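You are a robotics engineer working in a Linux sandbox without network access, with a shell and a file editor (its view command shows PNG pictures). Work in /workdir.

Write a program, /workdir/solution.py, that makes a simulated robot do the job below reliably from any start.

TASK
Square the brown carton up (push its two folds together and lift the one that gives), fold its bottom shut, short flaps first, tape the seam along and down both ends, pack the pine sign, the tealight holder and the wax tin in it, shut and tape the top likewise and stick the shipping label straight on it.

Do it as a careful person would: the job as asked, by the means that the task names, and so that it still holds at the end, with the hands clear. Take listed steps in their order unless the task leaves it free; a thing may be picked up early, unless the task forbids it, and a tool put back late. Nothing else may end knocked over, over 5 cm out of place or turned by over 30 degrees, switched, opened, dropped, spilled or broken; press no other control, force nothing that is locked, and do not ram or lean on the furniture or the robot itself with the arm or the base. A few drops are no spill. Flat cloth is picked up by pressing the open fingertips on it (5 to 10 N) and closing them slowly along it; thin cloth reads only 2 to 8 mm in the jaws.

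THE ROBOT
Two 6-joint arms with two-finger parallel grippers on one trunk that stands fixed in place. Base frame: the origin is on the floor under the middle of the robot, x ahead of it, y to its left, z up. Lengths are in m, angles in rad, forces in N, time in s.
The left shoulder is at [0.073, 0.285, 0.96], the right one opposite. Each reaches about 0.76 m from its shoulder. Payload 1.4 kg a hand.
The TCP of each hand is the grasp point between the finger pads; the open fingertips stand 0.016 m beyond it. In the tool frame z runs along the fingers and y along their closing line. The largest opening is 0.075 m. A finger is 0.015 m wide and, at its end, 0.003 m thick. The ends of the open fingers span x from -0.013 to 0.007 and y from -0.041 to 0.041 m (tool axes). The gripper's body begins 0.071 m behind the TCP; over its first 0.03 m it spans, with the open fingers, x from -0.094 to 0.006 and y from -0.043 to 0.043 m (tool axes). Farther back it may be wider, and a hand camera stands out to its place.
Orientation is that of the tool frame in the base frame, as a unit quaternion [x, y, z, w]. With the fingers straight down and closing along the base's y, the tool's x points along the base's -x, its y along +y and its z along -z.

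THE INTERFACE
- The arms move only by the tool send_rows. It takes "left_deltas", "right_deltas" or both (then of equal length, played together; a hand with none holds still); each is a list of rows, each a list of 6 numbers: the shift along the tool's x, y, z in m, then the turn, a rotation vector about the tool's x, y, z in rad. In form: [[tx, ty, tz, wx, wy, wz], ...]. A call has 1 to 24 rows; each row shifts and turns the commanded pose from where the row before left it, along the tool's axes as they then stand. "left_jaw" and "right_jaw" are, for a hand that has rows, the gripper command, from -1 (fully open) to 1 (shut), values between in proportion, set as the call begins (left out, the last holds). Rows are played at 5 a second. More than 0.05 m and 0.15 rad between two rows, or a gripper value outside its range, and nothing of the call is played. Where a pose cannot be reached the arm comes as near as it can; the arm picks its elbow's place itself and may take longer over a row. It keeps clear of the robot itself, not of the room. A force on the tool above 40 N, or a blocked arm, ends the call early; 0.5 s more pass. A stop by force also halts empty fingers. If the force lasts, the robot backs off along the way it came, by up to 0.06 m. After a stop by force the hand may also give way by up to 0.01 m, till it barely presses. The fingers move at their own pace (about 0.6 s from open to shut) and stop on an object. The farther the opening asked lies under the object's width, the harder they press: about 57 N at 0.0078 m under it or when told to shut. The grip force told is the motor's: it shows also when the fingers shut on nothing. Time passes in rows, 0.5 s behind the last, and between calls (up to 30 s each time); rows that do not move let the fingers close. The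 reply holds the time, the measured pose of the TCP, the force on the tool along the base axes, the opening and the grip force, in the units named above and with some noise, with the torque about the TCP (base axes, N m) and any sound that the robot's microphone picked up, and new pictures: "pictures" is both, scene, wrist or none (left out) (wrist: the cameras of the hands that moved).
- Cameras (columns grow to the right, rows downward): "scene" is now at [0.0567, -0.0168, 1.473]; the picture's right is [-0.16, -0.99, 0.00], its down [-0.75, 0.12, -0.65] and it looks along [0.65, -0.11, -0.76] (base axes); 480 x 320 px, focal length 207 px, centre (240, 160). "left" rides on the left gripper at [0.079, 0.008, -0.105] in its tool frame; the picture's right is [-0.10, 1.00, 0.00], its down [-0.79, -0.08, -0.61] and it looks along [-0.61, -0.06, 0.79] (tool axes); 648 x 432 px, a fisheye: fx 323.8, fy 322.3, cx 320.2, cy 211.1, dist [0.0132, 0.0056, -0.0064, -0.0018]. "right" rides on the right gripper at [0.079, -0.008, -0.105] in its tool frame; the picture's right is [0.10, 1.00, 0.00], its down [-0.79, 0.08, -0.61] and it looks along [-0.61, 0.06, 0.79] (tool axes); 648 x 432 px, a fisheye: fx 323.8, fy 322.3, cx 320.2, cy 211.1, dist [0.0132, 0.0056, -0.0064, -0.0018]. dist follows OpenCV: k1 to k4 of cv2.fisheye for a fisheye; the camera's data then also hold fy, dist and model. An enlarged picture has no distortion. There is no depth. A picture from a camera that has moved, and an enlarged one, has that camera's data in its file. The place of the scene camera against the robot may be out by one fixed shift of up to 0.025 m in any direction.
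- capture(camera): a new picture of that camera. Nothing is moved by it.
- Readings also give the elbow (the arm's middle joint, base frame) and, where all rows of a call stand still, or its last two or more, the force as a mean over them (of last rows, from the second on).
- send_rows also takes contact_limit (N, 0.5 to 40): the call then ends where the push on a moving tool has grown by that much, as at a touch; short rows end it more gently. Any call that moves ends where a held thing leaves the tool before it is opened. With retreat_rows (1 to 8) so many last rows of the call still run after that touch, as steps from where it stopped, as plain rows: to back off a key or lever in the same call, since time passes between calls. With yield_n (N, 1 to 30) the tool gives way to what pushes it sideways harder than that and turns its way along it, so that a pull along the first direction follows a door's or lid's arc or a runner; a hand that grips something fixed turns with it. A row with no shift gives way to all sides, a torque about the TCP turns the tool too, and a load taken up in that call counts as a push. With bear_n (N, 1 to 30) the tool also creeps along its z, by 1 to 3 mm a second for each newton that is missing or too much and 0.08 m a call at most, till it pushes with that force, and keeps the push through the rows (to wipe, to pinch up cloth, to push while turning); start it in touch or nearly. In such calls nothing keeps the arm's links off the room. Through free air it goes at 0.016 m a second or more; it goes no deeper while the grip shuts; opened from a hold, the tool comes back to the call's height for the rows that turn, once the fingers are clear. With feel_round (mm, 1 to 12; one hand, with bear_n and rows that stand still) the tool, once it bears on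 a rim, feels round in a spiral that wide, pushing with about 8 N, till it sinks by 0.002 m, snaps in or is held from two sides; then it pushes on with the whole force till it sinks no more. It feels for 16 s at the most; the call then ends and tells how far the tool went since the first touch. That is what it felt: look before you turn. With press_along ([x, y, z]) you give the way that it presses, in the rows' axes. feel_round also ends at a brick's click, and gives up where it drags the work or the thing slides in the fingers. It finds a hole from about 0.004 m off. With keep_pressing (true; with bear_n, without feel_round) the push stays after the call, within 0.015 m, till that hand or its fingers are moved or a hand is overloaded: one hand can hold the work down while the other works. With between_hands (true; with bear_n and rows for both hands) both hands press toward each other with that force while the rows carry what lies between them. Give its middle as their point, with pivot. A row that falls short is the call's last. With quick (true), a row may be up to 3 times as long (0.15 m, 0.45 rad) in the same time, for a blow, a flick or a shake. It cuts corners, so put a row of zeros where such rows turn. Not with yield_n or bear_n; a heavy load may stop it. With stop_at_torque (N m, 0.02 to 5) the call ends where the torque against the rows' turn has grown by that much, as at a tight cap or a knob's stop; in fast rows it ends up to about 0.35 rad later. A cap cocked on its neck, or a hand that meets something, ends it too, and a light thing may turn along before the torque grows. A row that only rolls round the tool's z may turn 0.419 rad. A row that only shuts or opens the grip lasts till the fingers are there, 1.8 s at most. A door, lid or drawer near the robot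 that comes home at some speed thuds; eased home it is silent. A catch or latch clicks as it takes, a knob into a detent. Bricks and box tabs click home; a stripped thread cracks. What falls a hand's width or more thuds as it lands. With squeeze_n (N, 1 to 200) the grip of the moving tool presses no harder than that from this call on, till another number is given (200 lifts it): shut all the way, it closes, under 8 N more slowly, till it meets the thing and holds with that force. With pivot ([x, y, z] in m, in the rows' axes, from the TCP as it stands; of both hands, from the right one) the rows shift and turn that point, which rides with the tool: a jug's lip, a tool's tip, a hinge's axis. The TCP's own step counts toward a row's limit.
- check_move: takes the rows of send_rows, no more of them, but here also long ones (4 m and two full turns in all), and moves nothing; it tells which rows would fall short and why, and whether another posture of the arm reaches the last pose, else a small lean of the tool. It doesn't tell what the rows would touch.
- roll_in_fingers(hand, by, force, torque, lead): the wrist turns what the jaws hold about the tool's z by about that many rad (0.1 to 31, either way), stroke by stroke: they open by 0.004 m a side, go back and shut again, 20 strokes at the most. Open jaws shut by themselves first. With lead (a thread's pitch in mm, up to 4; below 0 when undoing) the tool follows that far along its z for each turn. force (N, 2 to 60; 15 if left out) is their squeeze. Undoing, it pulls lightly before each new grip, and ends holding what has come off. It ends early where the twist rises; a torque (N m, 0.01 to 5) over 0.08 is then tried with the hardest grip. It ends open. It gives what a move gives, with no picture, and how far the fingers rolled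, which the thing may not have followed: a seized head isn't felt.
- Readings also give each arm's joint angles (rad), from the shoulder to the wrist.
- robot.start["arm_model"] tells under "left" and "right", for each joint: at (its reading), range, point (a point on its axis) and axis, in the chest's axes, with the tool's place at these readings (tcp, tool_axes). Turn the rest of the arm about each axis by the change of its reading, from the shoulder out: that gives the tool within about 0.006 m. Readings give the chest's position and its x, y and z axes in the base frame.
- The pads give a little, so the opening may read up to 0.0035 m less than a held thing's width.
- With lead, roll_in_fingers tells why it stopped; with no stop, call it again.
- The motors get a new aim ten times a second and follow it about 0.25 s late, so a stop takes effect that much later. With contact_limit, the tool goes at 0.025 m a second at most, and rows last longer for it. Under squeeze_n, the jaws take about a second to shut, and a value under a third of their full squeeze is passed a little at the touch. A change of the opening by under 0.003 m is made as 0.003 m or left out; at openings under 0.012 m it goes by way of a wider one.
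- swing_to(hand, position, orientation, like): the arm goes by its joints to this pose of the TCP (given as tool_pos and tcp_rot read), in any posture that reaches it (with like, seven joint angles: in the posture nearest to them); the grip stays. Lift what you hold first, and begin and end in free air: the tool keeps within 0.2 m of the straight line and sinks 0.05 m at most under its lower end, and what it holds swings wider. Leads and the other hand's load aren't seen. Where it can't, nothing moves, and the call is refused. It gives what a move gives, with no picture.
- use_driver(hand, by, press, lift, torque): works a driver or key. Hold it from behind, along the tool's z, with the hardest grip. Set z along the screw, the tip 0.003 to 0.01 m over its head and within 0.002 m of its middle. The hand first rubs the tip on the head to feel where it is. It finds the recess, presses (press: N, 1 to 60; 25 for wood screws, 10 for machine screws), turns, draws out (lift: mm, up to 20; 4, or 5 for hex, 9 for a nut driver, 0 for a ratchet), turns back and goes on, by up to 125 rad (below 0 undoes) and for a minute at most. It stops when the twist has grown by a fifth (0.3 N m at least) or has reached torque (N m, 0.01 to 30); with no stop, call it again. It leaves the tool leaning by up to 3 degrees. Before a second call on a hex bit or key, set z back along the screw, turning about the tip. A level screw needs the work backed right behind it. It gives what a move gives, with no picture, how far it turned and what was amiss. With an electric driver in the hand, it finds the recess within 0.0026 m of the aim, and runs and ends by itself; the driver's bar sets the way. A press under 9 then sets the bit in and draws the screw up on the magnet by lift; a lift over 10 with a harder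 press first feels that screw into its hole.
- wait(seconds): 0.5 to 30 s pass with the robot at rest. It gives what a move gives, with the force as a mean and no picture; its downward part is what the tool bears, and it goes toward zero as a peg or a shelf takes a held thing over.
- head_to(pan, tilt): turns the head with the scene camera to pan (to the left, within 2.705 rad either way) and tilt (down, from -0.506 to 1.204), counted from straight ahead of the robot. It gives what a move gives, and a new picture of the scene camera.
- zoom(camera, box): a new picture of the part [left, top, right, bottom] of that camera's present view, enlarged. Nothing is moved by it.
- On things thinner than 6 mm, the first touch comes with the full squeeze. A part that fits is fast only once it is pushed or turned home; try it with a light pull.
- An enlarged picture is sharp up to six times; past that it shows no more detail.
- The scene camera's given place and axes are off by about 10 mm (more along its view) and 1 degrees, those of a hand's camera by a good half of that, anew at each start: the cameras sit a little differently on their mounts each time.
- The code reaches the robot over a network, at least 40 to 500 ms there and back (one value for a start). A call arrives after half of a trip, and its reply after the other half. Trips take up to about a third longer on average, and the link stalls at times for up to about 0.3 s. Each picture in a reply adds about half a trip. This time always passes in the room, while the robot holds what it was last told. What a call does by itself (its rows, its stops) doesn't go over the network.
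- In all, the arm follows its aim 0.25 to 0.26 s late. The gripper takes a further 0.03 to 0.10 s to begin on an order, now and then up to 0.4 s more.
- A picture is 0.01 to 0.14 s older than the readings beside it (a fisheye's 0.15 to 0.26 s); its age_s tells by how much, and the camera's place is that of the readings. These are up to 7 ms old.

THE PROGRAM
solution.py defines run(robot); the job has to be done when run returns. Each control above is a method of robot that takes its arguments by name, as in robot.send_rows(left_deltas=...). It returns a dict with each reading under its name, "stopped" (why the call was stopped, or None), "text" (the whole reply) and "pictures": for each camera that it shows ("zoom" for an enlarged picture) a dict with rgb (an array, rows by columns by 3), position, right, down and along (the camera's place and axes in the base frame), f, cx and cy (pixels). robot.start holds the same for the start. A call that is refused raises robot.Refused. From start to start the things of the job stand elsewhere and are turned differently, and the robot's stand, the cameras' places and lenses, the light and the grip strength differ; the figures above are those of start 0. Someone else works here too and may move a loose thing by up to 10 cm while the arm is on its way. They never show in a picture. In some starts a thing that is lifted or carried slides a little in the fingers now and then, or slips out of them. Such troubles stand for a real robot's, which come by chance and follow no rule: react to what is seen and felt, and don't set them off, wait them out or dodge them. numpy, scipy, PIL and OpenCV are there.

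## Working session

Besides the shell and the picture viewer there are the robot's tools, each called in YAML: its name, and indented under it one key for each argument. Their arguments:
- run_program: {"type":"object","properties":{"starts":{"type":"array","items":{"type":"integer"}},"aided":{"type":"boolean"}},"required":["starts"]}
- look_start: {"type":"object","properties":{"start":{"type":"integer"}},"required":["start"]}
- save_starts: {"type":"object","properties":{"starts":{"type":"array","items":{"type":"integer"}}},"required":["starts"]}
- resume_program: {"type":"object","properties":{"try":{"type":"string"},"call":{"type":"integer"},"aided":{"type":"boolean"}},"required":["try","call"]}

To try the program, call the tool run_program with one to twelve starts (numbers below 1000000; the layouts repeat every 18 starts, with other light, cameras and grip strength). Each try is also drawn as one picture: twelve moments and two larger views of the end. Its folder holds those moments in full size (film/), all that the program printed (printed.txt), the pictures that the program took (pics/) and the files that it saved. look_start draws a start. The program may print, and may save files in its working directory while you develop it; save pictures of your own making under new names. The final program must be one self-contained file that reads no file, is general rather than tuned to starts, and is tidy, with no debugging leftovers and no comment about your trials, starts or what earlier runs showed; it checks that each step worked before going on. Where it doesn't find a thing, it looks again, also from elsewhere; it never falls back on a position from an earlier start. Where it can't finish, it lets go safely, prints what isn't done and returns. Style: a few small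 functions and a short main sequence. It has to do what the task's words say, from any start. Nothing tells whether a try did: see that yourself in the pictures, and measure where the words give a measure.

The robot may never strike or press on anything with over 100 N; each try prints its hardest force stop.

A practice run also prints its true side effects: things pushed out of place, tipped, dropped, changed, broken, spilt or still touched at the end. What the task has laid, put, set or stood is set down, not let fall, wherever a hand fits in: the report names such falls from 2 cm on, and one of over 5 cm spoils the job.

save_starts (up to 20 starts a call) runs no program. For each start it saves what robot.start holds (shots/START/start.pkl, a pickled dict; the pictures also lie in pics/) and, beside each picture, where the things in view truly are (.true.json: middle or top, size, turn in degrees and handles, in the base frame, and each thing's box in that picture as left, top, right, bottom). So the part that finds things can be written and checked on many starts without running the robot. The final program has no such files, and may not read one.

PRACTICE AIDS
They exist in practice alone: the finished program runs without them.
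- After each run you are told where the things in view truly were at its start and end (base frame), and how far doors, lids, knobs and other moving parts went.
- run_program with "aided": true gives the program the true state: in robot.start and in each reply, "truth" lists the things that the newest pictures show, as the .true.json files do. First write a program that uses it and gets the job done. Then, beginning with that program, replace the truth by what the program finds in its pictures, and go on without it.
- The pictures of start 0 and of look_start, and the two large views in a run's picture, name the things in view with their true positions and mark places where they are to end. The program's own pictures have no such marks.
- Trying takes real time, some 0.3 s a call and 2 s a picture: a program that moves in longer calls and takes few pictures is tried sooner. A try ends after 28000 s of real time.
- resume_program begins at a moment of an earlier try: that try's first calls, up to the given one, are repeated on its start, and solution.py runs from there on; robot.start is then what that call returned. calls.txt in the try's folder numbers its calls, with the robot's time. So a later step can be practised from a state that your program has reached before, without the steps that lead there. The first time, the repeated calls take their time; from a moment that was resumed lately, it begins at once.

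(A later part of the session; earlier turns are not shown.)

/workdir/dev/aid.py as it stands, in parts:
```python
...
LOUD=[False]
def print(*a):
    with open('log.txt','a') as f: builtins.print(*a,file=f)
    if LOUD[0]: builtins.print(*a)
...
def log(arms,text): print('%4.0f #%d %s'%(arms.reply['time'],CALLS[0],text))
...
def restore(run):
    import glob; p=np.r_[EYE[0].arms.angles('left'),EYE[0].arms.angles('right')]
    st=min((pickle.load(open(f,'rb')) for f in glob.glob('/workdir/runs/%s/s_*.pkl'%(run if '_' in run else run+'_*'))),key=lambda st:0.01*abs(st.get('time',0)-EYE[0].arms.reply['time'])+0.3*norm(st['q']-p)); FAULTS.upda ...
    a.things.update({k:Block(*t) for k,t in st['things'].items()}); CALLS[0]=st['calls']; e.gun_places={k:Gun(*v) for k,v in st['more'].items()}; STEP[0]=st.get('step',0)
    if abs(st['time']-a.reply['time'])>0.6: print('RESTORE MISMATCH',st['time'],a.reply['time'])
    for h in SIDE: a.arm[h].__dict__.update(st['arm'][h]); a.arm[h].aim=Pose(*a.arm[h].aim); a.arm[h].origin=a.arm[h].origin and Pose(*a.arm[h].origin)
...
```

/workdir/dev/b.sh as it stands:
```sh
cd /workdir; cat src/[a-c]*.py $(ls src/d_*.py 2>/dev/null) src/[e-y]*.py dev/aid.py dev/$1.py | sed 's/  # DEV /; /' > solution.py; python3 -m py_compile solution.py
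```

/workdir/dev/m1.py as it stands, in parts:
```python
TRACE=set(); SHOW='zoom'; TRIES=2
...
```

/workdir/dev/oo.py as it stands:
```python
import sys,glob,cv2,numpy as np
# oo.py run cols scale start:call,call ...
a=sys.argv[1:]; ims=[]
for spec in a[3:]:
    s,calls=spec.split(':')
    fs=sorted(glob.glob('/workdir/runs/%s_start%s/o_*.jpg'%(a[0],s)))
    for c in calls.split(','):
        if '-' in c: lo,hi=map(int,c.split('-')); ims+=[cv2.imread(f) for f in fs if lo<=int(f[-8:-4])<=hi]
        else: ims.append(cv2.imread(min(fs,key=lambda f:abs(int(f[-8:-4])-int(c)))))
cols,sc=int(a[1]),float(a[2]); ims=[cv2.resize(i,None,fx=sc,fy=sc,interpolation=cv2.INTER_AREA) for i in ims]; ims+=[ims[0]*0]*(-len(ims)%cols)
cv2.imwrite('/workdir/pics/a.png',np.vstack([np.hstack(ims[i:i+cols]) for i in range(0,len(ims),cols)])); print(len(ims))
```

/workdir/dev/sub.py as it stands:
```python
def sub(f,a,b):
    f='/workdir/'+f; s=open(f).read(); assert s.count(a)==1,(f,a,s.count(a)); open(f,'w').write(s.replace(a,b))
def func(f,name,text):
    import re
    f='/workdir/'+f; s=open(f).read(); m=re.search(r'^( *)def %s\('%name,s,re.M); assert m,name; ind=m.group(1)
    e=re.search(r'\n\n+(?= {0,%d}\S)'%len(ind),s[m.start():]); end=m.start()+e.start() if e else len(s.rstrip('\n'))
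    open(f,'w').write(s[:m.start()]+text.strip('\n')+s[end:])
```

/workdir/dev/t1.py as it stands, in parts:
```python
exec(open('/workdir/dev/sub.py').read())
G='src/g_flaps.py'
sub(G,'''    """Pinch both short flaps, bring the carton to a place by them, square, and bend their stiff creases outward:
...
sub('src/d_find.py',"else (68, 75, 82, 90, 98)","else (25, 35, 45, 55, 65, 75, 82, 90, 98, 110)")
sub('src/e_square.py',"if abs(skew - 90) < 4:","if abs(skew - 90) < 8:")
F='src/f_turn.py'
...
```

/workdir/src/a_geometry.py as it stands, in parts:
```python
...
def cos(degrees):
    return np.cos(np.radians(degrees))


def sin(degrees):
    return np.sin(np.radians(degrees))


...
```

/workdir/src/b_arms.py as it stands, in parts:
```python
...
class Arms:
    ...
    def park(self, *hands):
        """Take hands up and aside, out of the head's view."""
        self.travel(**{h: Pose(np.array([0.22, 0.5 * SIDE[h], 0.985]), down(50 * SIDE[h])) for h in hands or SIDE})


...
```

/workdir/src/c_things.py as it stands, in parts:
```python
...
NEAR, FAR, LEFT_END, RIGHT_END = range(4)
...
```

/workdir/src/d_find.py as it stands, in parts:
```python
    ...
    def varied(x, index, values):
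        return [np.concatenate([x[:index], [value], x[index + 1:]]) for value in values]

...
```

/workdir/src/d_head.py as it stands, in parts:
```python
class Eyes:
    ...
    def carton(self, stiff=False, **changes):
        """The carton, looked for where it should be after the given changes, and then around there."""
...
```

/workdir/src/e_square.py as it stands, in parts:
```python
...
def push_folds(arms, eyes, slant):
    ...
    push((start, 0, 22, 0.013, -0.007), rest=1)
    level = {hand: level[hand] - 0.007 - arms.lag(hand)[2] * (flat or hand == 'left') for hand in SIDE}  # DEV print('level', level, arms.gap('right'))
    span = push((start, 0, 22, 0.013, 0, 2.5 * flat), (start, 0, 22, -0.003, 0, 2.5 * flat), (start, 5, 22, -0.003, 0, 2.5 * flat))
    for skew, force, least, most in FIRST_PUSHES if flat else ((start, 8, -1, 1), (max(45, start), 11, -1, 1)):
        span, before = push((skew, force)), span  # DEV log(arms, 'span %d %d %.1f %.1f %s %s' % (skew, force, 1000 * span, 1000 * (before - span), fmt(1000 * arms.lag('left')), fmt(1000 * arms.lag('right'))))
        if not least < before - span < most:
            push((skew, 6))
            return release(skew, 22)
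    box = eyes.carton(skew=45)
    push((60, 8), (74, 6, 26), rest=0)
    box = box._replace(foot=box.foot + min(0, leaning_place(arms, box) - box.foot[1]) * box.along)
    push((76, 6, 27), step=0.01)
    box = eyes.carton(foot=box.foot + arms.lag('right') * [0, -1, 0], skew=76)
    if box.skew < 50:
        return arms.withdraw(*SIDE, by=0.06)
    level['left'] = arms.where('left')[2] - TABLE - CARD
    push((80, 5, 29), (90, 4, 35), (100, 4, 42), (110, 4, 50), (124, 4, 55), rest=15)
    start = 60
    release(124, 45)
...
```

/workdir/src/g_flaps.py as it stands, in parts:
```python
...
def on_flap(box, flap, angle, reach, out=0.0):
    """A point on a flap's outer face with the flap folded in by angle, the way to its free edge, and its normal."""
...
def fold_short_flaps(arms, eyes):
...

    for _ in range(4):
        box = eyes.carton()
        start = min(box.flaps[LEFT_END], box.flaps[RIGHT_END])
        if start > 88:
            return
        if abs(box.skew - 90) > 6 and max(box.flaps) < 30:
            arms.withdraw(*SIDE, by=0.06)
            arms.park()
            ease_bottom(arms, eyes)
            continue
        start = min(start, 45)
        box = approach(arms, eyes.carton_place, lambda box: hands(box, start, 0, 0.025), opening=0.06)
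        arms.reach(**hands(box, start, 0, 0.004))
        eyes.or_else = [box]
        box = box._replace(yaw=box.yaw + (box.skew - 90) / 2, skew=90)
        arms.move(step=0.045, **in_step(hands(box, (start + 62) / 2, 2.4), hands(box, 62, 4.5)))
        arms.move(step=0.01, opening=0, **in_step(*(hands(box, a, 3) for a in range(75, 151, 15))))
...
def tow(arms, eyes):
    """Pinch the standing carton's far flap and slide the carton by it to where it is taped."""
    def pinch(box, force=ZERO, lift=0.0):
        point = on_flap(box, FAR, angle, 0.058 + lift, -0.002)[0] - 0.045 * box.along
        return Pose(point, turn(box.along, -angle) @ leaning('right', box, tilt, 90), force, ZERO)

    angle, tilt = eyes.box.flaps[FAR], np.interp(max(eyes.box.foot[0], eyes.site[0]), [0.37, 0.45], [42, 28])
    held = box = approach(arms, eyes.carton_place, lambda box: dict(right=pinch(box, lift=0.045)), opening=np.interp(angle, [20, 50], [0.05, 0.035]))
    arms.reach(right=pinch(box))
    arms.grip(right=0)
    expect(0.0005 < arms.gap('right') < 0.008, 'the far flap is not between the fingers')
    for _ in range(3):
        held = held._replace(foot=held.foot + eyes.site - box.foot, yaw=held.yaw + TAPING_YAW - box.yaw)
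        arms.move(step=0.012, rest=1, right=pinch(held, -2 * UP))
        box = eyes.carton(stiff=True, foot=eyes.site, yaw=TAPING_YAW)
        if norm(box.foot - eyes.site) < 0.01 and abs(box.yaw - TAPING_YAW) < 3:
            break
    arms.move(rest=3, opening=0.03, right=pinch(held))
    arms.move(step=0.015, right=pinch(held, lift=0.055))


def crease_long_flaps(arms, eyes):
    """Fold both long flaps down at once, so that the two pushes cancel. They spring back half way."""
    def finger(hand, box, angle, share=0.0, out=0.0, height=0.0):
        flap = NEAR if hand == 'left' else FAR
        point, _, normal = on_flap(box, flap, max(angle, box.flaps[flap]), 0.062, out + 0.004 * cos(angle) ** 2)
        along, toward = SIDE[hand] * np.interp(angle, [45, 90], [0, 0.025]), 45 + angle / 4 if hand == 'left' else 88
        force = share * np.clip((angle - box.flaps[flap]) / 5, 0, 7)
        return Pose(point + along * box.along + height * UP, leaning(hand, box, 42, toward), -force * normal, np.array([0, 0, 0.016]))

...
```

```bash
cd /workdir && cat src/f_turn.py
```

```text
# ---------------------------------------------------------------- moving and tipping the carton


def leaning(hand, box, tilt, toward, spin=0):
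    """Fingers at the hand's end of the carton: tilted from level toward ahead (0) or down (90), and spun about their length."""
    inward, lean = -SIDE[hand] * box.along, cos(toward) * box.across - sin(toward) * UP
    return frame(cos(tilt) * inward + sin(tilt) * lean, lean) @ yawed(spin)


def touching(point, normal, axes, force=0.0):
    """The leading edge of the fingertips on a surface, pressing on it."""
    return Pose(point, axes, -force * normal, np.array([np.interp(normal @ axes[:, 0], [-0.1, 0.1], [0.005, -0.011]), 0, 0.015]))


def on_end(hand, box, point, style, out=0.0, force=0.0):
    """The open jaws astride the end wall's edge: one finger's pad on that wall, across from a point in the carton's middle plane."""
    outward, pad = SIDE[hand] * box.along, np.array([-0.003, -0.0375 * sin(style[2]), 0.016])
    return Pose(point + (HALF_LENGTH + CARD + out) * outward, leaning(hand, box, *style), -force * outward, pad)


def shift(arms, eyes, foot, yaw):
    """Take the carton between the hands and bring it to a place: a lying one by its lower folds, else by its end walls."""
    def hand_at(hand, box, style, out=0.0, force=0.0, lift=0.0):
        if lying:
            return at_fold(hand, box, style, out, (0.003 if hand == 'left' else 0.02) + out / 2, force)
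        return on_end(hand, box, box.middle + (lift + 0.022) * UP, style, out, force)

    def hands(box, *how):
        return {hand: hand_at(hand, box, styles[hand], *how) for hand in SIDE}

    def room(hand, style):
        return min(0.012, arms.room(['carton'], opening, **{hand: [hand_at(hand, b, style, out) for b in (box, goal) for out in (0, 0.05)]}))

    box, goal = eyes.box, eyes.box._replace(foot=foot, yaw=yaw)
    lying = box.turns in (LYING, LYING_TAPED)
    opening, squeeze, choices = (0, 5, ((10, 0, -12, -24), (45, 38))) if lying else (0.075, 7, ((30, 38), (70, 85, 58), (90, -90)))
    styles = {hand: best(lambda *style: room(hand, style), *choices) for hand in SIDE}  # DEV print(styles, [round(float(room(h, styles[h])), 3) for h in SIDE])
    box = approach(arms, eyes.carton_place, lambda box: hands(box, 0.04), opening=opening)
    arms.move(step=0.01, rest=1, **hands(box, 0.012))
    for hand in SIDE:
        arms.trim(hand, box.across, UP)
    arms.move(step=0.007, rest=1, **in_step(hands(box, -0.003), hands(box, 0, squeeze)))
    way = [box._replace(foot=box.foot + k * (foot - box.foot), yaw=box.yaw + k * (yaw - box.yaw)) for k in (0, 0.33, 0.67, 1)]
    arms.move(step=0.012, rest=1, **in_step(*(hands(b, 0, squeeze, 0.012) for b in way)))
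    for hand in SIDE:
        arms.trim(hand, goal.across)
    arms.move(step=0.006, rest=1, **hands(goal, 0, squeeze, -0.002))
    arms.move(step=0.012, **in_step(hands(goal), hands(goal, 0.02), hands(goal, 0.05, 0, 0.015)))
    eyes.foresee(foot=foot, yaw=yaw)


def slide(arms, eyes, foot, yaw):
    """Bring the carton to a place, unless it is there."""
    for _ in range(4):
        box = eyes.carton()
        if norm(box.foot - foot) < 0.025 and abs(box.yaw - yaw) < 6:
            return
        shift(arms, eyes, foot, yaw)
    raise Trouble('the carton does not stay where it is brought')


def on_upper_flap(box, site, style, angle, lift=0.0):
    """The left hand on the lying carton's upper flap, as the carton rises by angle on its far edge and comes to the site."""
    aside, tilt = style
    k, beyond = np.interp(angle, [25, 72], [0, 1]), LONG_HINGE + (CARD if box.taped else FLAP)
    axes = yawed((1 - k) * box.yaw)
    pivot = (1 - k) * (box.foot + beyond * box.across) + k * (site - (HALF_WIDTH + CARD) * AHEAD)
    edge = pivot + axes @ turn(LEFT, angle) @ [-LONG_HINGE - FLAP - beyond, aside, 2 * HALF_WIDTH + 1.5 * CARD] + lift * UP
    inward, along, normal = (axes @ turn(LEFT, np.interp(angle, [0, 25, 72, 90], [38, 38, 90, 95]))).T
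    fingers = sin(tilt) * inward - cos(tilt) * along
    return Pose(edge + 0.028 * inward, frame(fingers, np.cross(normal, fingers)))


def rising_style(arms, box, site):
    """The best way to stand the carton up from where it lies, and the room that it leaves."""
    def room(style):
        way = [on_upper_flap(box, site, style, angle, 0.01) for angle in (0, 25, 50, 72, 90)]
        return min(0.02, arms.room(['carton'], 0.05, left=[way[0].back(0.07).moved(0.01 * UP), *way]))

    style = max(((0.035, 40), (0.05, 40), (0.025, 30)), key=room)
    return style, room(style)


def lying_site(arms, eyes, box):
    """The nearest place where the lying carton leaves the left hand room at its open end."""
    def at(x, y, yaw):
        return box._replace(foot=on_table([x, y]), yaw=yaw)

    def merit(*place):
        black, red, leaflet = board_gaps(arms, at(*place))
        room = min(0.012, black + 0.005, red, leaflet + 0.004, room_at_fold(arms, 'right', at(*place)),
                   rising_style(arms, at(*place), eyes.site)[1] - 0.008)
        return room - 0.02 * norm(at(*place).foot - box.foot) - 0.00005 * abs(place[2] - box.yaw)

    return at(*best(merit, eyes.site[0] + np.arange(-0.02, 0.07, 0.02), eyes.site[1] + np.arange(-0.12, 0.01, 0.03), (0, -10, -20)))


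def stand_up(arms, eyes):
    """Hook the lying carton's upper flap, pinch it as the carton rises on its far edge, and stand it on that end."""
    def pinch(box, *how):
        return on_upper_flap(box, eyes.site, style, *how)

    arms.park('right')
    style = rising_style(arms, eyes.carton(), eyes.site)[0]  # DEV print(rising_style(arms, eyes.box, eyes.site))
    box = approach(arms, eyes.carton_place, lambda box: dict(left=pinch(box, 0, 0.02).back(0.07)), opening=0.075)
    arms.move(step=0.012, left=[pinch(box, 0, 0.02), pinch(box, 0, 0.007)])
    arms.grip(left=0.026)
    arms.move(step=0.012, left=[pinch(box, angle) for angle in (8, 16, 22)])
    arms.move(rest=3, opening=0, left=pinch(box, 25))
    expect(0.0005 < arms.gap('left') < 0.008, 'the flap is not between the fingers')
    stood = Carton(eyes.site, 0, box.turns + 1)
    eyes.or_else = [box, stood]
    arms.move(step=0.015, rest=1, left=[pinch(box, *how) for how in ((35, 0.01), (47, 0.02), (60, 0.02), (72, 0.025))])
    arms.trim('left')
    arms.move(step=0.008, rest=1, left=[pinch(box, *how) for how in ((78, 0.018), (85, 0.01), (90, 0))])
    arms.grip(left=0.04)
    arms.move(step=0.02, left=[pinch(box, 90, lift) for lift in (0.02, 0.07)])
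    eyes.foresee(**stood._asdict())


def tipping(hand, box, foot, style, angle, lift=0.0, out=0.0, force=0.0):
    """A hand on the carton's end wall, as the carton rolls by angle on its far edge and comes to lie at foot."""
    angle = max(angle, box.tilt)
    k = np.interp(angle, [max(box.tilt, 45), 90], [0, 1])
    middle = box._replace(foot=box.foot + k * (foot - box.foot), turns=BOTTOM_UP + angle / 90).middle
    point = middle + box.axes @ turn(LEFT, angle) @ [-0.036, 0, 0.008] + lift * UP
    return on_end(hand, box, point, np.add(style, [0, min(angle, 70), 0]), out, force)


def tipping_styles(arms, box, foot):
    """The best way for each hand to lay the carton down, and the room that they leave."""
    def room(hand, style):
        way = [tipping(hand, box, foot, style, *how) for how in ((0, 0, 0.04), (0, 0), (40, 0.005), (62, 0.04), (90, 0), (90, 0, 0.04))]
        return min(0.012, arms.room(['carton'], 0.075, **{hand: way}))

    styles = {hand: best(lambda *style: room(hand, style), (26, 32, 20), (35, 25, 45, 15), (90, -90)) for hand in SIDE}
    return styles, min(room(*item) for item in styles.items())


def lay_down(arms, eyes):
    """Bring the taped carton to where the hands have room, take it by its ends and roll it onto its far side.
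    Its far edge is kept near the table, so that it does not swing out of the hands."""
    def standing_at(x):
        return eyes.box._replace(foot=on_table([x, foot[1]]), yaw=0)

    def merit(x):
        return min(tipping_styles(arms, standing_at(x), foot)[1], board_gaps(arms, standing_at(x))[2] - 0.01) - 0.02 * x

    def hands(box, *how):
        return {hand: tipping(hand, box, foot, styles[hand], *how) for hand in SIDE}

    foot = lying_site(arms, eyes, eyes.box._replace(turns=LYING_TAPED, yaw=0)).foot
    if eyes.box.turns == BOTTOM_UP:
        slide(arms, eyes, standing_at(*best(merit, eyes.site[0] + np.arange(0, 0.07, 0.015))).foot, 0)
    styles = tipping_styles(arms, eyes.box, foot)[0]  # DEV print(tipping_styles(arms, eyes.box, foot))
    box = approach(arms, eyes.carton_place, lambda box: hands(box, 0, 0, 0.045), opening=0.075)
    arms.move(step=0.01, rest=1, **hands(box, 0, 0, 0.012))
    for hand in SIDE:
        arms.trim(hand, box.across, UP)
    arms.move(step=0.006, rest=2, **in_step(hands(box, 0, 0, -0.004), hands(box, 0, 0, 0, 9)))
    eyes.or_else = [box._replace(turns=BOTTOM_UP), box._replace(turns=BOTTOM_UP + 0.5), box._replace(foot=foot, turns=LYING_TAPED)]
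    for stages in (((12, 0), (25, 0), (40, 0.002), (62, 0.03)), ((75, 0.03), (84, 0.017))):
        arms.move(step=0.01, **in_step(*(hands(box, angle, lift, 0, 10) for angle, lift in stages)))
        expect(arms.span() > 0.197, 'the carton has slipped from between the hands')
    arms.move(step=0.005, rest=1, **hands(box, 90, -0.002, 0, 6))
    arms.move(step=0.012, **in_step(hands(box, 90, 0.004), hands(box, 90, 0.009, 0.05)))
    eyes.foresee(foot=foot, turns=LYING_TAPED)


def turn_to(arms, eyes, turns):
    for _ in range(8):
        box = eyes.carton()
        if box.turns == turns:
            return
        if box.turns == LYING and abs(box.skew - 90) > 12:
            square_up(arms, eyes)
        elif BOTTOM_UP <= box.turns < LYING_TAPED:
            lay_down(arms, eyes)
        else:
            place = lying_site(arms, eyes, box)
            if rising_style(arms, box, eyes.site)[1] < min(0.008, rising_style(arms, place, eyes.site)[1] - 0.008):
                shift(arms, eyes, place.foot, place.yaw)
            else:
                stand_up(arms, eyes)
    raise Trouble('the carton does not turn over')


def choose_site(arms, box):
    """Where the carton is to stand: in easy reach, clear of the leaflet, and with room for the right hand."""
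    def merit(x, y):
        black, red, leaflet = np.min([board_gaps(arms, Carton(on_table([x, y]), yaw, UPRIGHT)) for yaw in (0, TAPING_YAW)], 0)
        return min(black, 0.02) + 2 * min(leaflet, 0.03) + 0.1 * min(red, 0.15) - 0.2 * abs(y - 0.03) - 0.1 * abs(x - 0.38)

    nearest = max(0.32, box.corners()[:, 0].min() + 0.085)
    return on_table(best(merit, nearest + np.arange(0, 0.07, 0.01), np.arange(-0.08, 0.12, 0.01)))
```

```bash
cd /workdir && python3 dev/oo.py 162 3 0.9 1:221,232,243,246,283,289 2:408,423,424 && cat src/d_find.py
```

```text
9
# ---------------------------------------------------------------- finding the things

BLACK_BOARD, RED_BOARD = (0.33, 0.28, 0.015), (0.2, 0.26, 0.015)
LABEL_HEIGHT = BOARD + 0.075
PLATE_EDGE = np.array([0.156, -0.25, 0.893])
COLOUR_AND_SWING = {'pine sign': ('wood', 90), 'tealight holder': ('walnut', 45), 'wax tin': ('green', 0)}
MOUNT_SPREAD = 0.01


def standing(x, size, foot):
    return Block(np.array([x[0], x[1], foot + size[2] / 2]), yawed(x[2]), np.array(size) / 2)


def slab(size, foot):
    """The shape, by (x, y, yaw), of a block that stands at height foot."""
    return lambda x: solid(box_faces(standing(x, size, foot)))


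def square(middle, axes, side):
    return np.array([(middle - axes @ [side / 2, side / 2, 0], side * axes[:, 0], side * axes[:, 1])])


def good_shape(name, foot):
    def shape(x):
        block = standing(x, GOODS[name], foot)
        top = block.middle + block.half[2] * UP
        if name == 'wax tin':
            rim, height = ring(top, block.axes, 0.028, 16), 2 * block.half[2] * UP
            wall = np.concatenate([ring(top, block.axes, 0.027, 16), np.tile(-height, (16, 1, 1))], 1)
            return np.vstack([wall, square(top, block.axes, 0.039)]), np.vstack([rim, rim - [height, ZERO]])
        return solid(box_faces(block), ring(top, block.axes, 0.0204) if name == 'tealight holder' else NOTHING)
    return shape


def gun_shape(gun):
    def top(point, z):
        return gun.roller + gun.axes @ (point + z * UP)

    handle = box_faces(Block(top(np.array([-0.231, 0.033, 0]), 0), gun.axes, np.array([0.064, 0.01, 0.018])))
    rings = [ring(top(point, z), gun.axes, radius)
             for point, z, radius in ((ROLL, 0.026, 0.053), (ROLL, 0.026, 0.0375), (ROLL, 0.029, 0.0145), (ZERO, 0.0275, ROLLER))]
    return np.vstack([handle, square(top(ROLL, 0.026), gun.axes, 0.04)]), np.vstack([sides(handle), *rings])


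def lying_gun(x):
    """The gun on its board, by (x, y, yaw) of its roll."""
    return Gun(np.array([x[0], x[1], BOARD + 0.029]) - yawed(x[2]) @ ROLL, yawed(x[2]))


def hanging_label(x):
    """The label's shape by (x, y, yaw, z) of its held end, and by how it is rolled, is pitched and droops."""
    axes = yawed(x[2]) @ turn(AHEAD, x[4])
    runs, width = [LABEL[0] / 3 * axes @ turn(LEFT, x[5] + k * x[6])[:, 0] for k in (0, 0.7, 1)], LABEL[1] * axes[:, 1]
    corners = np.cumsum([x[[0, 1, 3]] - width / 2, *runs[:2]], 0)
    faces = np.array([(corner, run, width) for corner, run in zip(corners, runs)])
    return faces, sides(faces)[[*range(7), 11]]


def leaflet(x):
    axes = yawed(x[2]) @ turn(LEFT, 30.5)
    return Block(on_table(x) + axes @ [0.1, 0, 0.154], axes, np.array([0.1, 0.211, 0.151]))


def leaflet_shape(x):
    return NO_FACES, sides(box_faces(leaflet(x))[3:4])


def plate_shape(x):
    return NO_FACES, np.array([(PLATE_EDGE, 0.35 * LEFT)])


def carton_of(box, x):
    return box._replace(foot=on_table(x), yaw=x[2], skew=x[3], flaps=tuple(x[4:]))


def carton_shape(box):
    """The carton's shape by (x, y, yaw, skew, four flaps)."""
    return lambda x: solid(carton_of(box, x).faces())


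def carton_numbers(box):
    return np.array([*box.foot[:2], box.yaw, box.skew, *box.flaps])


def fit(view, shape, colour, guess, reach, swing):
    """(x, y, yaw) of a thing of a known shape and colour."""
    paint = view.paint(colour)
    x = view.search(shape, np.array(guess, float), paint, reach, swing, max(0.004, reach / 8))[0]
    x = view.search(shape, x, paint, max(0.006, reach / 8), min(swing, 4), 0.003, 2)[0]
    return view.refine(shape, x, [0.01, 0.01, 3])


def fit_carton(view, box, reach=0.024, swing=10, stiff=False):
    """The carton near a guess; a stiff one keeps its skew and its flaps."""
    shape, paint = carton_shape(box), view.paint('card')

    def varied(x, index, values):
        return [np.concatenate([x[:index], [value], x[index + 1:]]) for value in values]

    def sharpness(x):
        return view.match(Sketch(shape(x), view.eye), paint * (box.turns == LYING), 1)[0]

    shears, folds = (box.turns in ways and not (stiff or box.taped) for ways in ((LYING, BOTTOM_UP), (BOTTOM_UP, UPRIGHT)))
    x = view.search(shape, carton_numbers(box), paint, reach, swing, 0.008 if reach < 0.05 else 0.012)[0]
    if box.turns % 1:
        tilted = [box._replace(turns=BOTTOM_UP + tilt / 90) for tilt in range(25, 76, 4)]
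        (x, _), box = max(((view.search(carton_shape(b), x, paint, 0.024, 0, 0.006), b) for b in tilted), key=lambda found: found[0][1])
        shape = carton_shape(box)
    elif shears:
        skews = (FLAT, 13, 22, 32, 43, 54, 65, 75, 83, 90, 98, 108) if box.turns == LYING else (25, 35, 45, 55, 65, 75, 82, 90, 98, 110)
        tries = varied(x, 3, [skew for skew in skews if abs(skew - box.skew) < 25])
        x = max((view.search(shape, t, paint, 0.016, 0 if box.turns == LYING else 5) for t in tries), key=lambda found: found[1])[0]
    x = view.search(shape, x, paint, 0.008, 4, 0.004, 2)[0]
    spread = [0.01, 0.01, 3, *np.where([shears and x[3] > FLAT] + [folds] * 4, 4, 1e-3)]
    x = view.refine(shape, x, spread)
    if shears and box.turns == LYING and x[3] > 50:
        skews = np.add.outer([x[3], 180 - x[3]], np.arange(-9, 10, 1.5)).flat
        x = max((t + np.pad(0.15 * (cos(t[3]) - cos(x[3])) * yawed(x[2])[:2, 1], (0, 6)) for t in varied(x, 3, skews)), key=sharpness)
    elif folds:
        for index, (guess, most) in enumerate(zip(box.flaps, (97, 97) if min(box.flaps[:2]) > 40 else (97, 97, 112, 112)), 4):
            x = max(varied(x, index, range(-45, most, 3)), key=lambda t: sharpness(t) - 0.0006 * min(abs(t[index] - guess), 35))
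    return carton_of(box, view.refine(shape, x, spread, (2, 2)))


def fit_held_gun(view, gun, grip):
    """The gun near a guess, which is off mainly by a turn about the grip; its red hub leads the way."""
    def turned(x):
        spin = Rot.from_rotvec(x[3:]).as_matrix()
        return Gun(grip + x[:3] + spin @ (gun.roller - grip), spin @ gun.axes)

    spread, hub = np.repeat([0.003, 0.05], 3), view.project(view.peak('red', gun.hub[2], 0.05, gun.hub, (0.05, 0.05)))
    x = spread * least_squares(lambda x: [*(view.project(turned(spread * x).hub) - hub), *x], np.zeros(6)).x
    return turned(view.refine(lambda x: gun_shape(turned(x)), x, spread, (6, 4, 3, 2)))


def plate_offset(view):
    """How far ahead of its place the edge of the robot's own plate seems to lie."""
    offsets = np.arange(-0.05, 0.05, 0.001)
    grid = PLATE_EDGE + offsets[:, None, None] * AHEAD + np.linspace(0, 0.35, 30)[:, None] * LEFT
    return offsets[np.cumsum(view.sample(view.colour('grey'), view.project(grid)).mean(1) - 0.6).argmax()]


def calibrate(sights, mount):
    """The camera's mount that fits best to things of known size and height; a sight is (view, shape, (x, y, yaw))."""
    numbers = np.concatenate([mount / MOUNT_SPREAD, np.zeros(3 * len(sights))])

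    def shapes(numbers):
        for (view, shape, x), change in zip(sights, numbers[6:].reshape(-1, 3)):
            view.remount(numbers[:6] * MOUNT_SPREAD)
            yield view, shape(x + change * [0.05, 0.05, 5])

    for reach in (6, 5, 4, 3, 2, 2):
        misses = [view.sightings(shape, reach, 0.008) for view, shape in shapes(numbers)]
        numbers = adjust(lambda numbers: np.concatenate([miss(shape) for miss, (_, shape) in zip(misses, shapes(numbers))]), numbers)
    return numbers[:6] * MOUNT_SPREAD
```

View /workdir/pics/a.png

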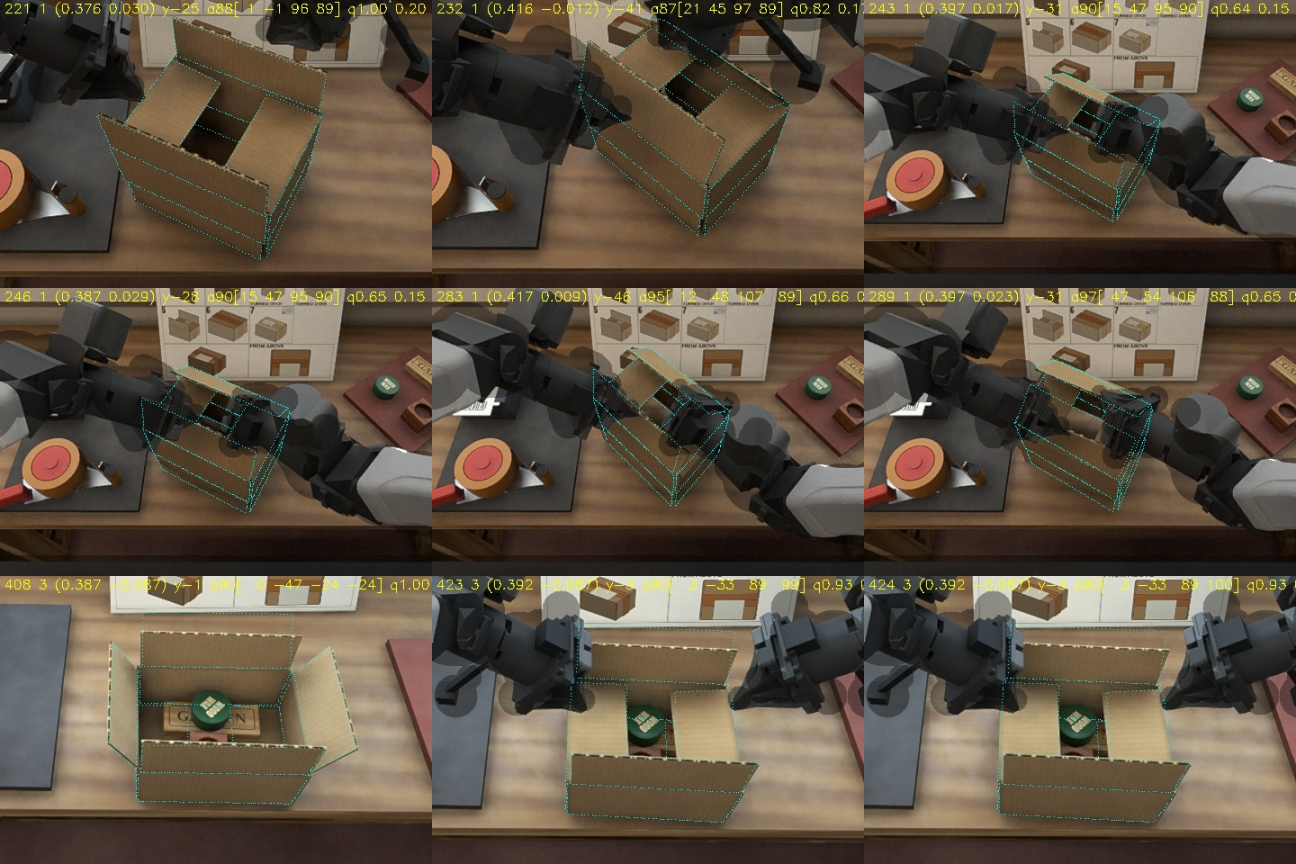

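```bash
cd /workdir && cat > dev/cr.py <<'E'
import re,glob,sys,numpy as np
for f in sorted(glob.glob('/workdir/runs/*/log.txt')):
    run=int(f.split('/')[-2].split('_')[0])
    if run<int(sys.argv[1]): continue
    L=open(f).read().split('\n')
    for i,l in enumerate(L):
        if '> crease_long' in l:
            T=lambda l:re.findall(r'(\d) \((\S+) (\S+)\) y(\S+) a(\d+)\[([^\]]*)\]',l)
            pre=[T(x) for x in L[:i] if T(x)]; j=next((k for k in range(i+1,len(L)) if '> ' in L[k] or 'T ' in L[k][:8]),len(L))
            post=[T(x) for x in L[i:j] if T(x)]
            if not pre or not post: continue
            a,b=pre[-1][0],post[-1][0]; y=np.radians(float(a[3])); d=1000*(np.array(b[1:3],float)-np.array(a[1:3],float))
            print(f.split('/')[-2],l.split()[1],'t',a[0],'x',a[1],'across %3.0f along %3.0f yaw %3.0f'%(d@[np.cos(y),np.sin(y)],d@[-np.sin(y),np.cos(y)],float(b[3])-float(a[3])),post[-1][-1][5].split()[:2])
E
python3 dev/cr.py 148
```

```text
149_start10 #256 t 1 x 0.373 across   2 along  -4 yaw  -5 ['90', '90']
150_start10 #369 t 1 x 0.370 across   4 along  -5 yaw  -3 ['86', '91']
150_start14 #224 t 1 x 0.345 across   4 along  -8 yaw  -5 ['90', '90']
150_start16 #241 t 1 x 0.337 across   0 along -10 yaw  -4 ['87', '92']
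150_start3 #222 t 1 x 0.380 across  15 along  -8 yaw  -7 ['87', '91']
150_start3 #445 t 3 x 0.384 across   6 along  -4 yaw  -2 ['87', '91']
150_start4 #228 t 1 x 0.427 across  10 along  -6 yaw  -3 ['90', '90']
150_start7 #218 t 1 x 0.395 across   4 along  -9 yaw  -7 ['47', '90']
150_start9 #230 t 1 x 0.386 across   8 along  -7 yaw  -4 ['86', '91']
150_start9 #448 t 3 x 0.385 across   4 along  -0 yaw  -3 ['90', '90']
155_start0 #220 t 1 x 0.372 across -61 along  10 yaw -17 ['39', '22']
155_start0 #263 t 1 x 0.366 across   0 along   0 yaw   0 ['38', '20']
155_start10 #232 t 1 x 0.374 across   6 along  -7 yaw  -4 ['86', '91']
155_start14 #223 t 1 x 0.357 across   3 along  -8 yaw  -2 ['91', '91']
155_start16 #235 t 1 x 0.335 across   2 along  -9 yaw  -4 ['87', '91']
155_start16 #478 t 3 x 0.326 across   1 along  -7 yaw  -2 ['90', '90']
155_start4 #216 t 1 x 0.431 across  10 along  -6 yaw  -4 ['90', '90']
155_start4 #435 t 3 x 0.445 across   3 along  -6 yaw  -4 ['90', '90']
155_start6 #221 t 1 x 0.394 across  -6 along  -1 yaw  -4 ['90', '90']
155_start6 #436 t 3 x 0.406 across  -0 along  -1 yaw  -1 ['91', '91']
155_start7 #222 t 1 x 0.392 across  11 along  -6 yaw  -4 ['87', '91']
162_start1 #221 t 1 x 0.376 across  54 along -21 yaw -16 ['20', '32']
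162_start1 #261 t 1 x 0.386 across  61 along -16 yaw -14 ['20', '32']
162_start10 #236 t 1 x 0.378 across   5 along  -8 yaw  -2 ['86', '91']
162_start10 #459 t 3 x 0.379 across  -3 along  -6 yaw  -2 ['87', '92']
162_start14 #223 t 1 x 0.358 across   2 along -12 yaw  -2 ['91', '90']
162_start15 #239 t 1 x 0.345 across  -1 along  -5 yaw  -2 ['91', '90']
162_start15 #455 t 3 x 0.347 across  -0 along  -6 yaw  -4 ['91', '90']
162_start2 #224 t 1 x 0.381 across   4 along -10 yaw  -2 ['90', '90']
162_start5 #312 t 1 x 0.374 across   0 along  -5 yaw  -3 ['90', '90']
162_start7 #225 t 1 x 0.393 across   9 along  -5 yaw  -3 ['87', '91']
162_start8 #219 t 1 x 0.384 across   3 along  -8 yaw  -4 ['90', '90']
162_start8 #456 t 3 x 0.387 across   5 along  -4 yaw  -4 ['91', '90']
```

```bash
cd /workdir && python3 - <<'E'
exec(open('/workdir/dev/sub.py').read())
sub('src/e_square.py',"""    box = eyes.carton(skew=45)
""","""    box = eyes.carton(skew=45)
    level['left'] += 0.006
""")
sub('src/d_find.py',"""        for index, (guess, most) in enumerate(zip(box.flaps, (97, 97) if min(box.flaps[:2]) > 40 else (97, 97, 112, 112)), 4):
            x = max(varied(x, index, range(-45, most, 3)), key=""","""        for index, (guess, angles) in enumerate(zip(box.flaps, FLAP_ANGLES[:2 if min(box.flaps[:2]) > 40 else 4]), 4):
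            x = max(varied(x, index, angles), key=""")
sub('src/d_find.py',"MOUNT_SPREAD = 0.01\n","FLAP_ANGLES = 2 * [range(-12, 97, 3)] + 2 * [range(-45, 112, 3)]\nMOUNT_SPREAD = 0.01\n")
E
cat > dev/m3.py <<'E'
TRIES=2; TRACE={'crease_long_flaps'}; SHOW='zoom'; FORCES=True; SPLIT=1; LOCAL=True; LOUD=[1]
def main(arms,eyes):
    restore('162')
    crease_long_flaps(arms,eyes)
E
grep -n "LOUD" dev/aid.py | head -3; sh dev/b.sh m3
```

```text
79:LOUD=[False]
82:    if LOUD[0]: builtins.print(*a)
85:    if not LOUD[0]: builtins.print(*a)
```

resume_program:
  try: "162_start1"
  call: 221
  aided: true

```text
start 1: the program ran to its end; ended at 414 s after 29 calls; force stops 0; side effects: none; picture: runs/163_start1/film.png
truly, at the start (base frame, m): pine sign middle [0.591, -0.479, 0.764], turned -143.0 degrees; brown carton inside top [0.385, 0.045, 0.818], turned -90.0 degrees; tealight holder middle [0.481, -0.409, 0.775], turned -149.0 degrees; wax tin middle [0.562, -0.354, 0.769], turned -145.0 degrees; shipping label middle [0.505, 0.407, 0.83], turned -90.0 degrees; brown carton left bottom flap middle [0.345, 0.075, 0.748], turned to 0.0 degrees (shut 90.0, open 0.0); brown carton front bottom flap middle [0.341, 0.045, 0.742], turned to 0.0 degrees (shut 90.0, open 0.0); brown carton left wall middle [0.43, 0.075, 0.748], turned to 2.0 degrees (shut 90.0, open 0.0); red tape gun middle [0.434, 0.267, 0.784], turned 0.0 degrees; brown carton left top flap middle [0.515, 0.075, 0.748], turned to 0.0 degrees (shut 90.0, open 0.0); brown carton back bottom flap middle [0.341, -0.105, 0.751], turned to 0.0 degrees (shut 90.0, open 0.0); brown carton front top flap middle [0.519, 0.045, 0.742], turned to 0.0 degrees (shut 90.0, open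 0.0); brown carton back wall middle [0.43, -0.105, 0.751], turned to 178.0 degrees (shut 90.0, open 0.0); brown carton right bottom flap middle [0.345, -0.135, 0.744], turned to -0.0 degrees (shut 90.0, open 0.0); black work board middle [0.44, 0.335, 0.747], turned -90.0 degrees; brown carton right wall middle [0.43, -0.135, 0.744], turned to 2.0 degrees (shut 90.0, open 0.0)
truly, at the end (base frame, m): brown carton middle [0.319, 0.065, 0.866], turned -119.0 degrees; pine sign middle [0.591, -0.479, 0.764], turned -143.0 degrees; tealight holder middle [0.481, -0.409, 0.775], turned -149.0 degrees; wax tin middle [0.562, -0.354, 0.769], turned -145.0 degrees; shipping label middle [0.505, 0.407, 0.83], turned -90.0 degrees; brown carton front bottom flap middle [0.344, 0.052, 0.943], turned to 47.8 degrees (shut 90.0, open 0.0); brown carton back bottom flap middle [0.426, 0.0, 0.942], turned to 48.8 degrees (shut 90.0, open 0.0); brown carton left bottom flap middle [0.418, 0.086, 0.911], turned to 93.8 degrees (shut 90.0, open 0.0); brown carton right bottom flap middle [0.352, -0.035, 0.91], turned to 95.2 degrees (shut 90.0, open 0.0); brown carton back wall middle [0.451, -0.014, 0.866], turned to 91.8 degrees (shut 90.0, open 0.0); brown carton left wall middle [0.438, 0.119, 0.866], turned to 88.2 degrees (shut 90.0, open 0.0); brown carton right wall middle [0.332, -0.067, 0.866], turned to 88.2 degrees (shut 90.0, open 0.0); brown carton front top flap middle [0.319, 0.065, 0.778], turned to 0.4 degrees (shut 90.0, open 0.0); brown carton back top flap middle [0.45, -0.014, 0.778], turned to 0.8 degrees (shut 90.0, open 0.0); brown carton left top flap middle [0.438, 0.119, 0.782], turned to -0.0 degrees (shut 90.0, open 0.0); brown carton right top flap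 middle [0.332, -0.067, 0.782], turned to 0.0 degrees (shut 90.0, open 0.0)
truly, parts that move: brown carton left bottom flap turns from 90 (shut) to 0 (open) degrees: 0 at the start, -43.8 to 172 on the way, 93.8 at the end; brown carton front bottom flap turns from 90 (shut) to 0 (open) degrees: 0 at the start, -0.2 to 90.4 on the way, 47.8 at the end; brown carton left wall turns from 90 (shut) to 0 (open) degrees: 2 at the start, 2 to 135 on the way, 88.2 at the end; brown carton left top flap turns from 90 (shut) to 0 (open) degrees: 0 at the start, 0 to 0 on the way, -0 at the end; brown carton back bottom flap turns from 90 (shut) to 0 (open) degrees: 0 at the start, -11.9 to 90.4 on the way, 48.8 at the end; brown carton front top flap turns from 90 (shut) to 0 (open) degrees: 0 at the start, -1.4 to 4.4 on the way, 0.4 at the end; brown carton back wall turns from 90 (shut) to 0 (open) degrees: 178 at the start, 45 to 178 on the way, 91.8 at the end; brown carton right bottom flap turns from 90 (shut) to 0 (open) degrees: -0 at the start, -43.6 to 172 on the way, 95.2 at the end
 390 #221 > crease_long_flaps
 390 #222 BOX 1 (0.376 0.030) y-25 a88[ 1 -1 96 89] TRUE 1 (0.378 0.039) y-25 a88[ 0 -3 94 95]
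 394 #224 BOX 1 (0.376 0.030) y-25 a88[ 1 -1 96 89] TRUE 1 (0.378 0.039) y-25 a88[ 0 -3 94 95]
 395 #226  .creas L(2 -1 4)F(1 1 4) R(1 2 1)F(1 -1 3) T 1 (0.378 0.039) y-25 a88[ 0 -3 94 95] in (-109 -8 -108)(49 -74 46) (-112 -10 109)(68 73 2)
 400 #231  .creas L(1 0 -1)F(-8 2 -4) R(-2 3 -1)F(12 2 2) T 1 (0.381 0.034) y-27 a88[ 8 10 94 95] in (-114 -8 -73)(51 -72 47) (-113 -5 69)(69 73 0)
 401 #233  .creas L(2 0 -2)F(-12 2 -1) R(-6 7 -1)F(14 0 4) T 1 (0.382 0.032) y-28 a88[19 16 94 95] in (-112 -8 -62)(53 -72 46) (-111 -5 61)(69 72 1)
 402 #235  .creas L(2 0 1)F(-11 2 0) R(1 3 3)F(13 3 6) T 1 (0.382 0.032) y-28 a88[34 40 94 95] in (-102 -7 -50)(55 -72 43) (-100 -5 40)(69 72 -1)
 403 #237  .creas L(5 -1 3)F(-10 0 1) R(6 1 4)F(10 2 5) T 1 (0.382 0.032) y-29 a88[54 61 94 95] in (-89 -3 -39)(58 -72 39) (-87 -10 21)(70 71 -3)
 404 #239  .creas L(1 0 -1)F(-9 1 3) R(13 5 10)F(9 3 5) T 1 (0.385 0.029) y-30 a87[70 82 94 95] in (-77 8 -31)(60 -71 37) (-67 -25 4)(72 69 -6)
 405 #241  .creas L(2 -1 0)F(-8 0 3) R(9 3 7)F(9 4 5) T 1 (0.384 0.029) y-30 a87[87 90 94 95] in (-63 16 -27)(62 -71 33) (-56 -28 3)(71 70 -5)
 407 #243  .creas L(5 3 -6)F(-7 0 6) R(6 2 -3)F(5 4 8) T 1 (0.384 0.029) y-30 a87[90 90 94 95] in (-59 17 -27)(61 -73 30) (-56 -31 5)(69 72 -4)
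 408 #245  .creas L(2 -1 -1)F(6 0 4) R(7 1 -1)F(-5 -6 0) T 1 (0.383 0.030) y-30 a87[81 79 94 95] in (-70 12 -27)(61 -72 34) (-70 -22 7)(69 72 -4)
 409 #247  .creas L(2 0 -1)F(6 0 2) R(1 -5 -16)F(-7 -3 -3) T 1 (0.384 0.026) y-29 a88[55 49 94 95] in (-90 3 -39)(58 -72 39) (-105 0 16)(66 75 -3)
 411 #249  .creas L(1 1 -3)F(1 0 -5) R(2 -6 -14)F(-8 -4 -4) T 1 (0.385 0.026) y-30 a88[48 49 94 95] in (-141 -2 -55)(57 -71 41) (-153 5 30)(66 75 -3)
```

```bash
cd /workdir && python3 - <<'E'
exec(open('/workdir/dev/sub.py').read())
sub('src/g_flaps.py',"""        point, _, normal = on_flap(box, flap, max(angle, box.flaps[flap]), 0.062, out + 0.004 * cos(angle) ** 2)
""","""        reach = np.interp(max(angle, box.flaps[flap]), [0, 45], [0.06, 0.052])
        point, _, normal = on_flap(box, flap, max(angle, box.flaps[flap]), reach, out + 0.004 * cos(angle) ** 2)
""")
sub('src/g_flaps.py',"""    angle, tilt = eyes.box.flaps[FAR], np.interp""","""    arms.park()
    angle, tilt = eyes.carton().flaps[FAR], np.interp""")
E
cat > dev/m3.py <<'E'
TRIES=2; TRACE=set(); SHOW='zoom'; FORCES=True; SPLIT=0; LOCAL=True; LOUD=[1]
def main(arms,eyes):
    restore('162' if abs(arms.reply['time']-389.5)<1.5 else '155')
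    crease_long_flaps(arms,eyes); arms.park(); eyes.carton()
E
sh dev/b.sh m3; grep -h "> crease" runs/155_start0/log.txt
```

```text
 396 #220 > crease_long_flaps
 462 #263 > crease_long_flaps
```

resume_program:
  try: "162_start1"
  call: 221
  aided: true

```text
start 1: the program ran to its end; ended at 418 s after 14 calls; force stops 0; side effects: none; picture: runs/164_start1/film.png
truly, at the start (base frame, m): pine sign middle [0.591, -0.479, 0.764], turned -143.0 degrees; brown carton inside top [0.385, 0.045, 0.818], turned -90.0 degrees; tealight holder middle [0.481, -0.409, 0.775], turned -149.0 degrees; wax tin middle [0.562, -0.354, 0.769], turned -145.0 degrees; shipping label middle [0.505, 0.407, 0.83], turned -90.0 degrees; brown carton left bottom flap middle [0.345, 0.075, 0.748], turned to 0.0 degrees (shut 90.0, open 0.0); brown carton front bottom flap middle [0.341, 0.045, 0.742], turned to 0.0 degrees (shut 90.0, open 0.0); brown carton left wall middle [0.43, 0.075, 0.748], turned to 2.0 degrees (shut 90.0, open 0.0); red tape gun middle [0.434, 0.267, 0.784], turned 0.0 degrees; brown carton left top flap middle [0.515, 0.075, 0.748], turned to 0.0 degrees (shut 90.0, open 0.0); brown carton back bottom flap middle [0.341, -0.105, 0.751], turned to 0.0 degrees (shut 90.0, open 0.0); brown carton front top flap middle [0.519, 0.045, 0.742], turned to 0.0 degrees (shut 90.0, open 0.0); brown carton back wall middle [0.43, -0.105, 0.751], turned to 178.0 degrees (shut 90.0, open 0.0); brown carton right bottom flap middle [0.345, -0.135, 0.744], turned to -0.0 degrees (shut 90.0, open 0.0); black work board middle [0.44, 0.335, 0.747], turned -90.0 degrees; brown carton right wall middle [0.43, -0.135, 0.744], turned to 2.0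 degrees (shut 90.0, open 0.0)
truly, at the end (base frame, m): brown carton middle [0.341, 0.042, 0.866], turned -121.0 degrees; pine sign middle [0.591, -0.479, 0.764], turned -143.0 degrees; brown carton inside top [0.407, 0.002, 0.911], turned -121.0 degrees; tealight holder middle [0.481, -0.409, 0.775], turned -149.0 degrees; wax tin middle [0.562, -0.354, 0.769], turned -145.0 degrees; shipping label middle [0.505, 0.407, 0.83], turned -90.0 degrees; red tape gun middle [0.329, 0.395, 0.784], turned -69.0 degrees; black work board middle [0.44, 0.335, 0.747], turned -90.0 degrees; label feeder middle [0.531, 0.407, 0.792], turned -90.0 degrees; red work board middle [0.551, -0.422, 0.747], turned -145.0 degrees; brown carton right wall middle [0.351, -0.092, 0.866], turned to 87.6 degrees (shut 90.0, open 0.0)
truly, parts that move: brown carton left bottom flap turns from 90 (shut) to 0 (open) degrees: 0 at the start, 0 to 93.9 on the way, 93.7 at the end; brown carton front bottom flap turns from 90 (shut) to 0 (open) degrees: 0 at the start, -0.1 to 12.8 on the way, 11.1 at the end; brown carton left wall turns from 90 (shut) to 0 (open) degrees: 2 at the start, 2 to 87.6 on the way, 87.6 at the end; brown carton left top flap turns from 90 (shut) to 0 (open) degrees: 0 at the start, 0 to 0 on the way, -0 at the end; brown carton back bottom flap turns from 90 (shut) to 0 (open) degrees: 0 at the start, -2.8 to 50.5 on the way, 37.7 at the end; brown carton front top flap turns from 90 (shut) to 0 (open) degrees: 0 at the start, -1.2 to 0.7 on the way, -0.4 at the end; brown carton back wall turns from 90 (shut) to 0 (open) degrees: 178 at the start, 92.4 to 178 on the way, 92.4 at the end; brown carton right bottom flap turns from 90 (shut) to 0 (open) degrees: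 -0 at the start, -0 to 101.7 on the way, 95.5 at the end
 390 #221 > crease_long_flaps
 390 #222 BOX 1 (0.376 0.030) y-25 a88[ 1 -1 96 89] TRUE 1 (0.378 0.039) y-25 a88[ 0 -3 94 95]
 394 #224 BOX 1 (0.376 0.030) y-25 a88[ 1 -1 96 89] TRUE 1 (0.378 0.039) y-25 a88[ 0 -3 94 95]
 414 #234 BOX 1 (0.404 -0.009) y-31 a88[12 36 95 89] ?
```

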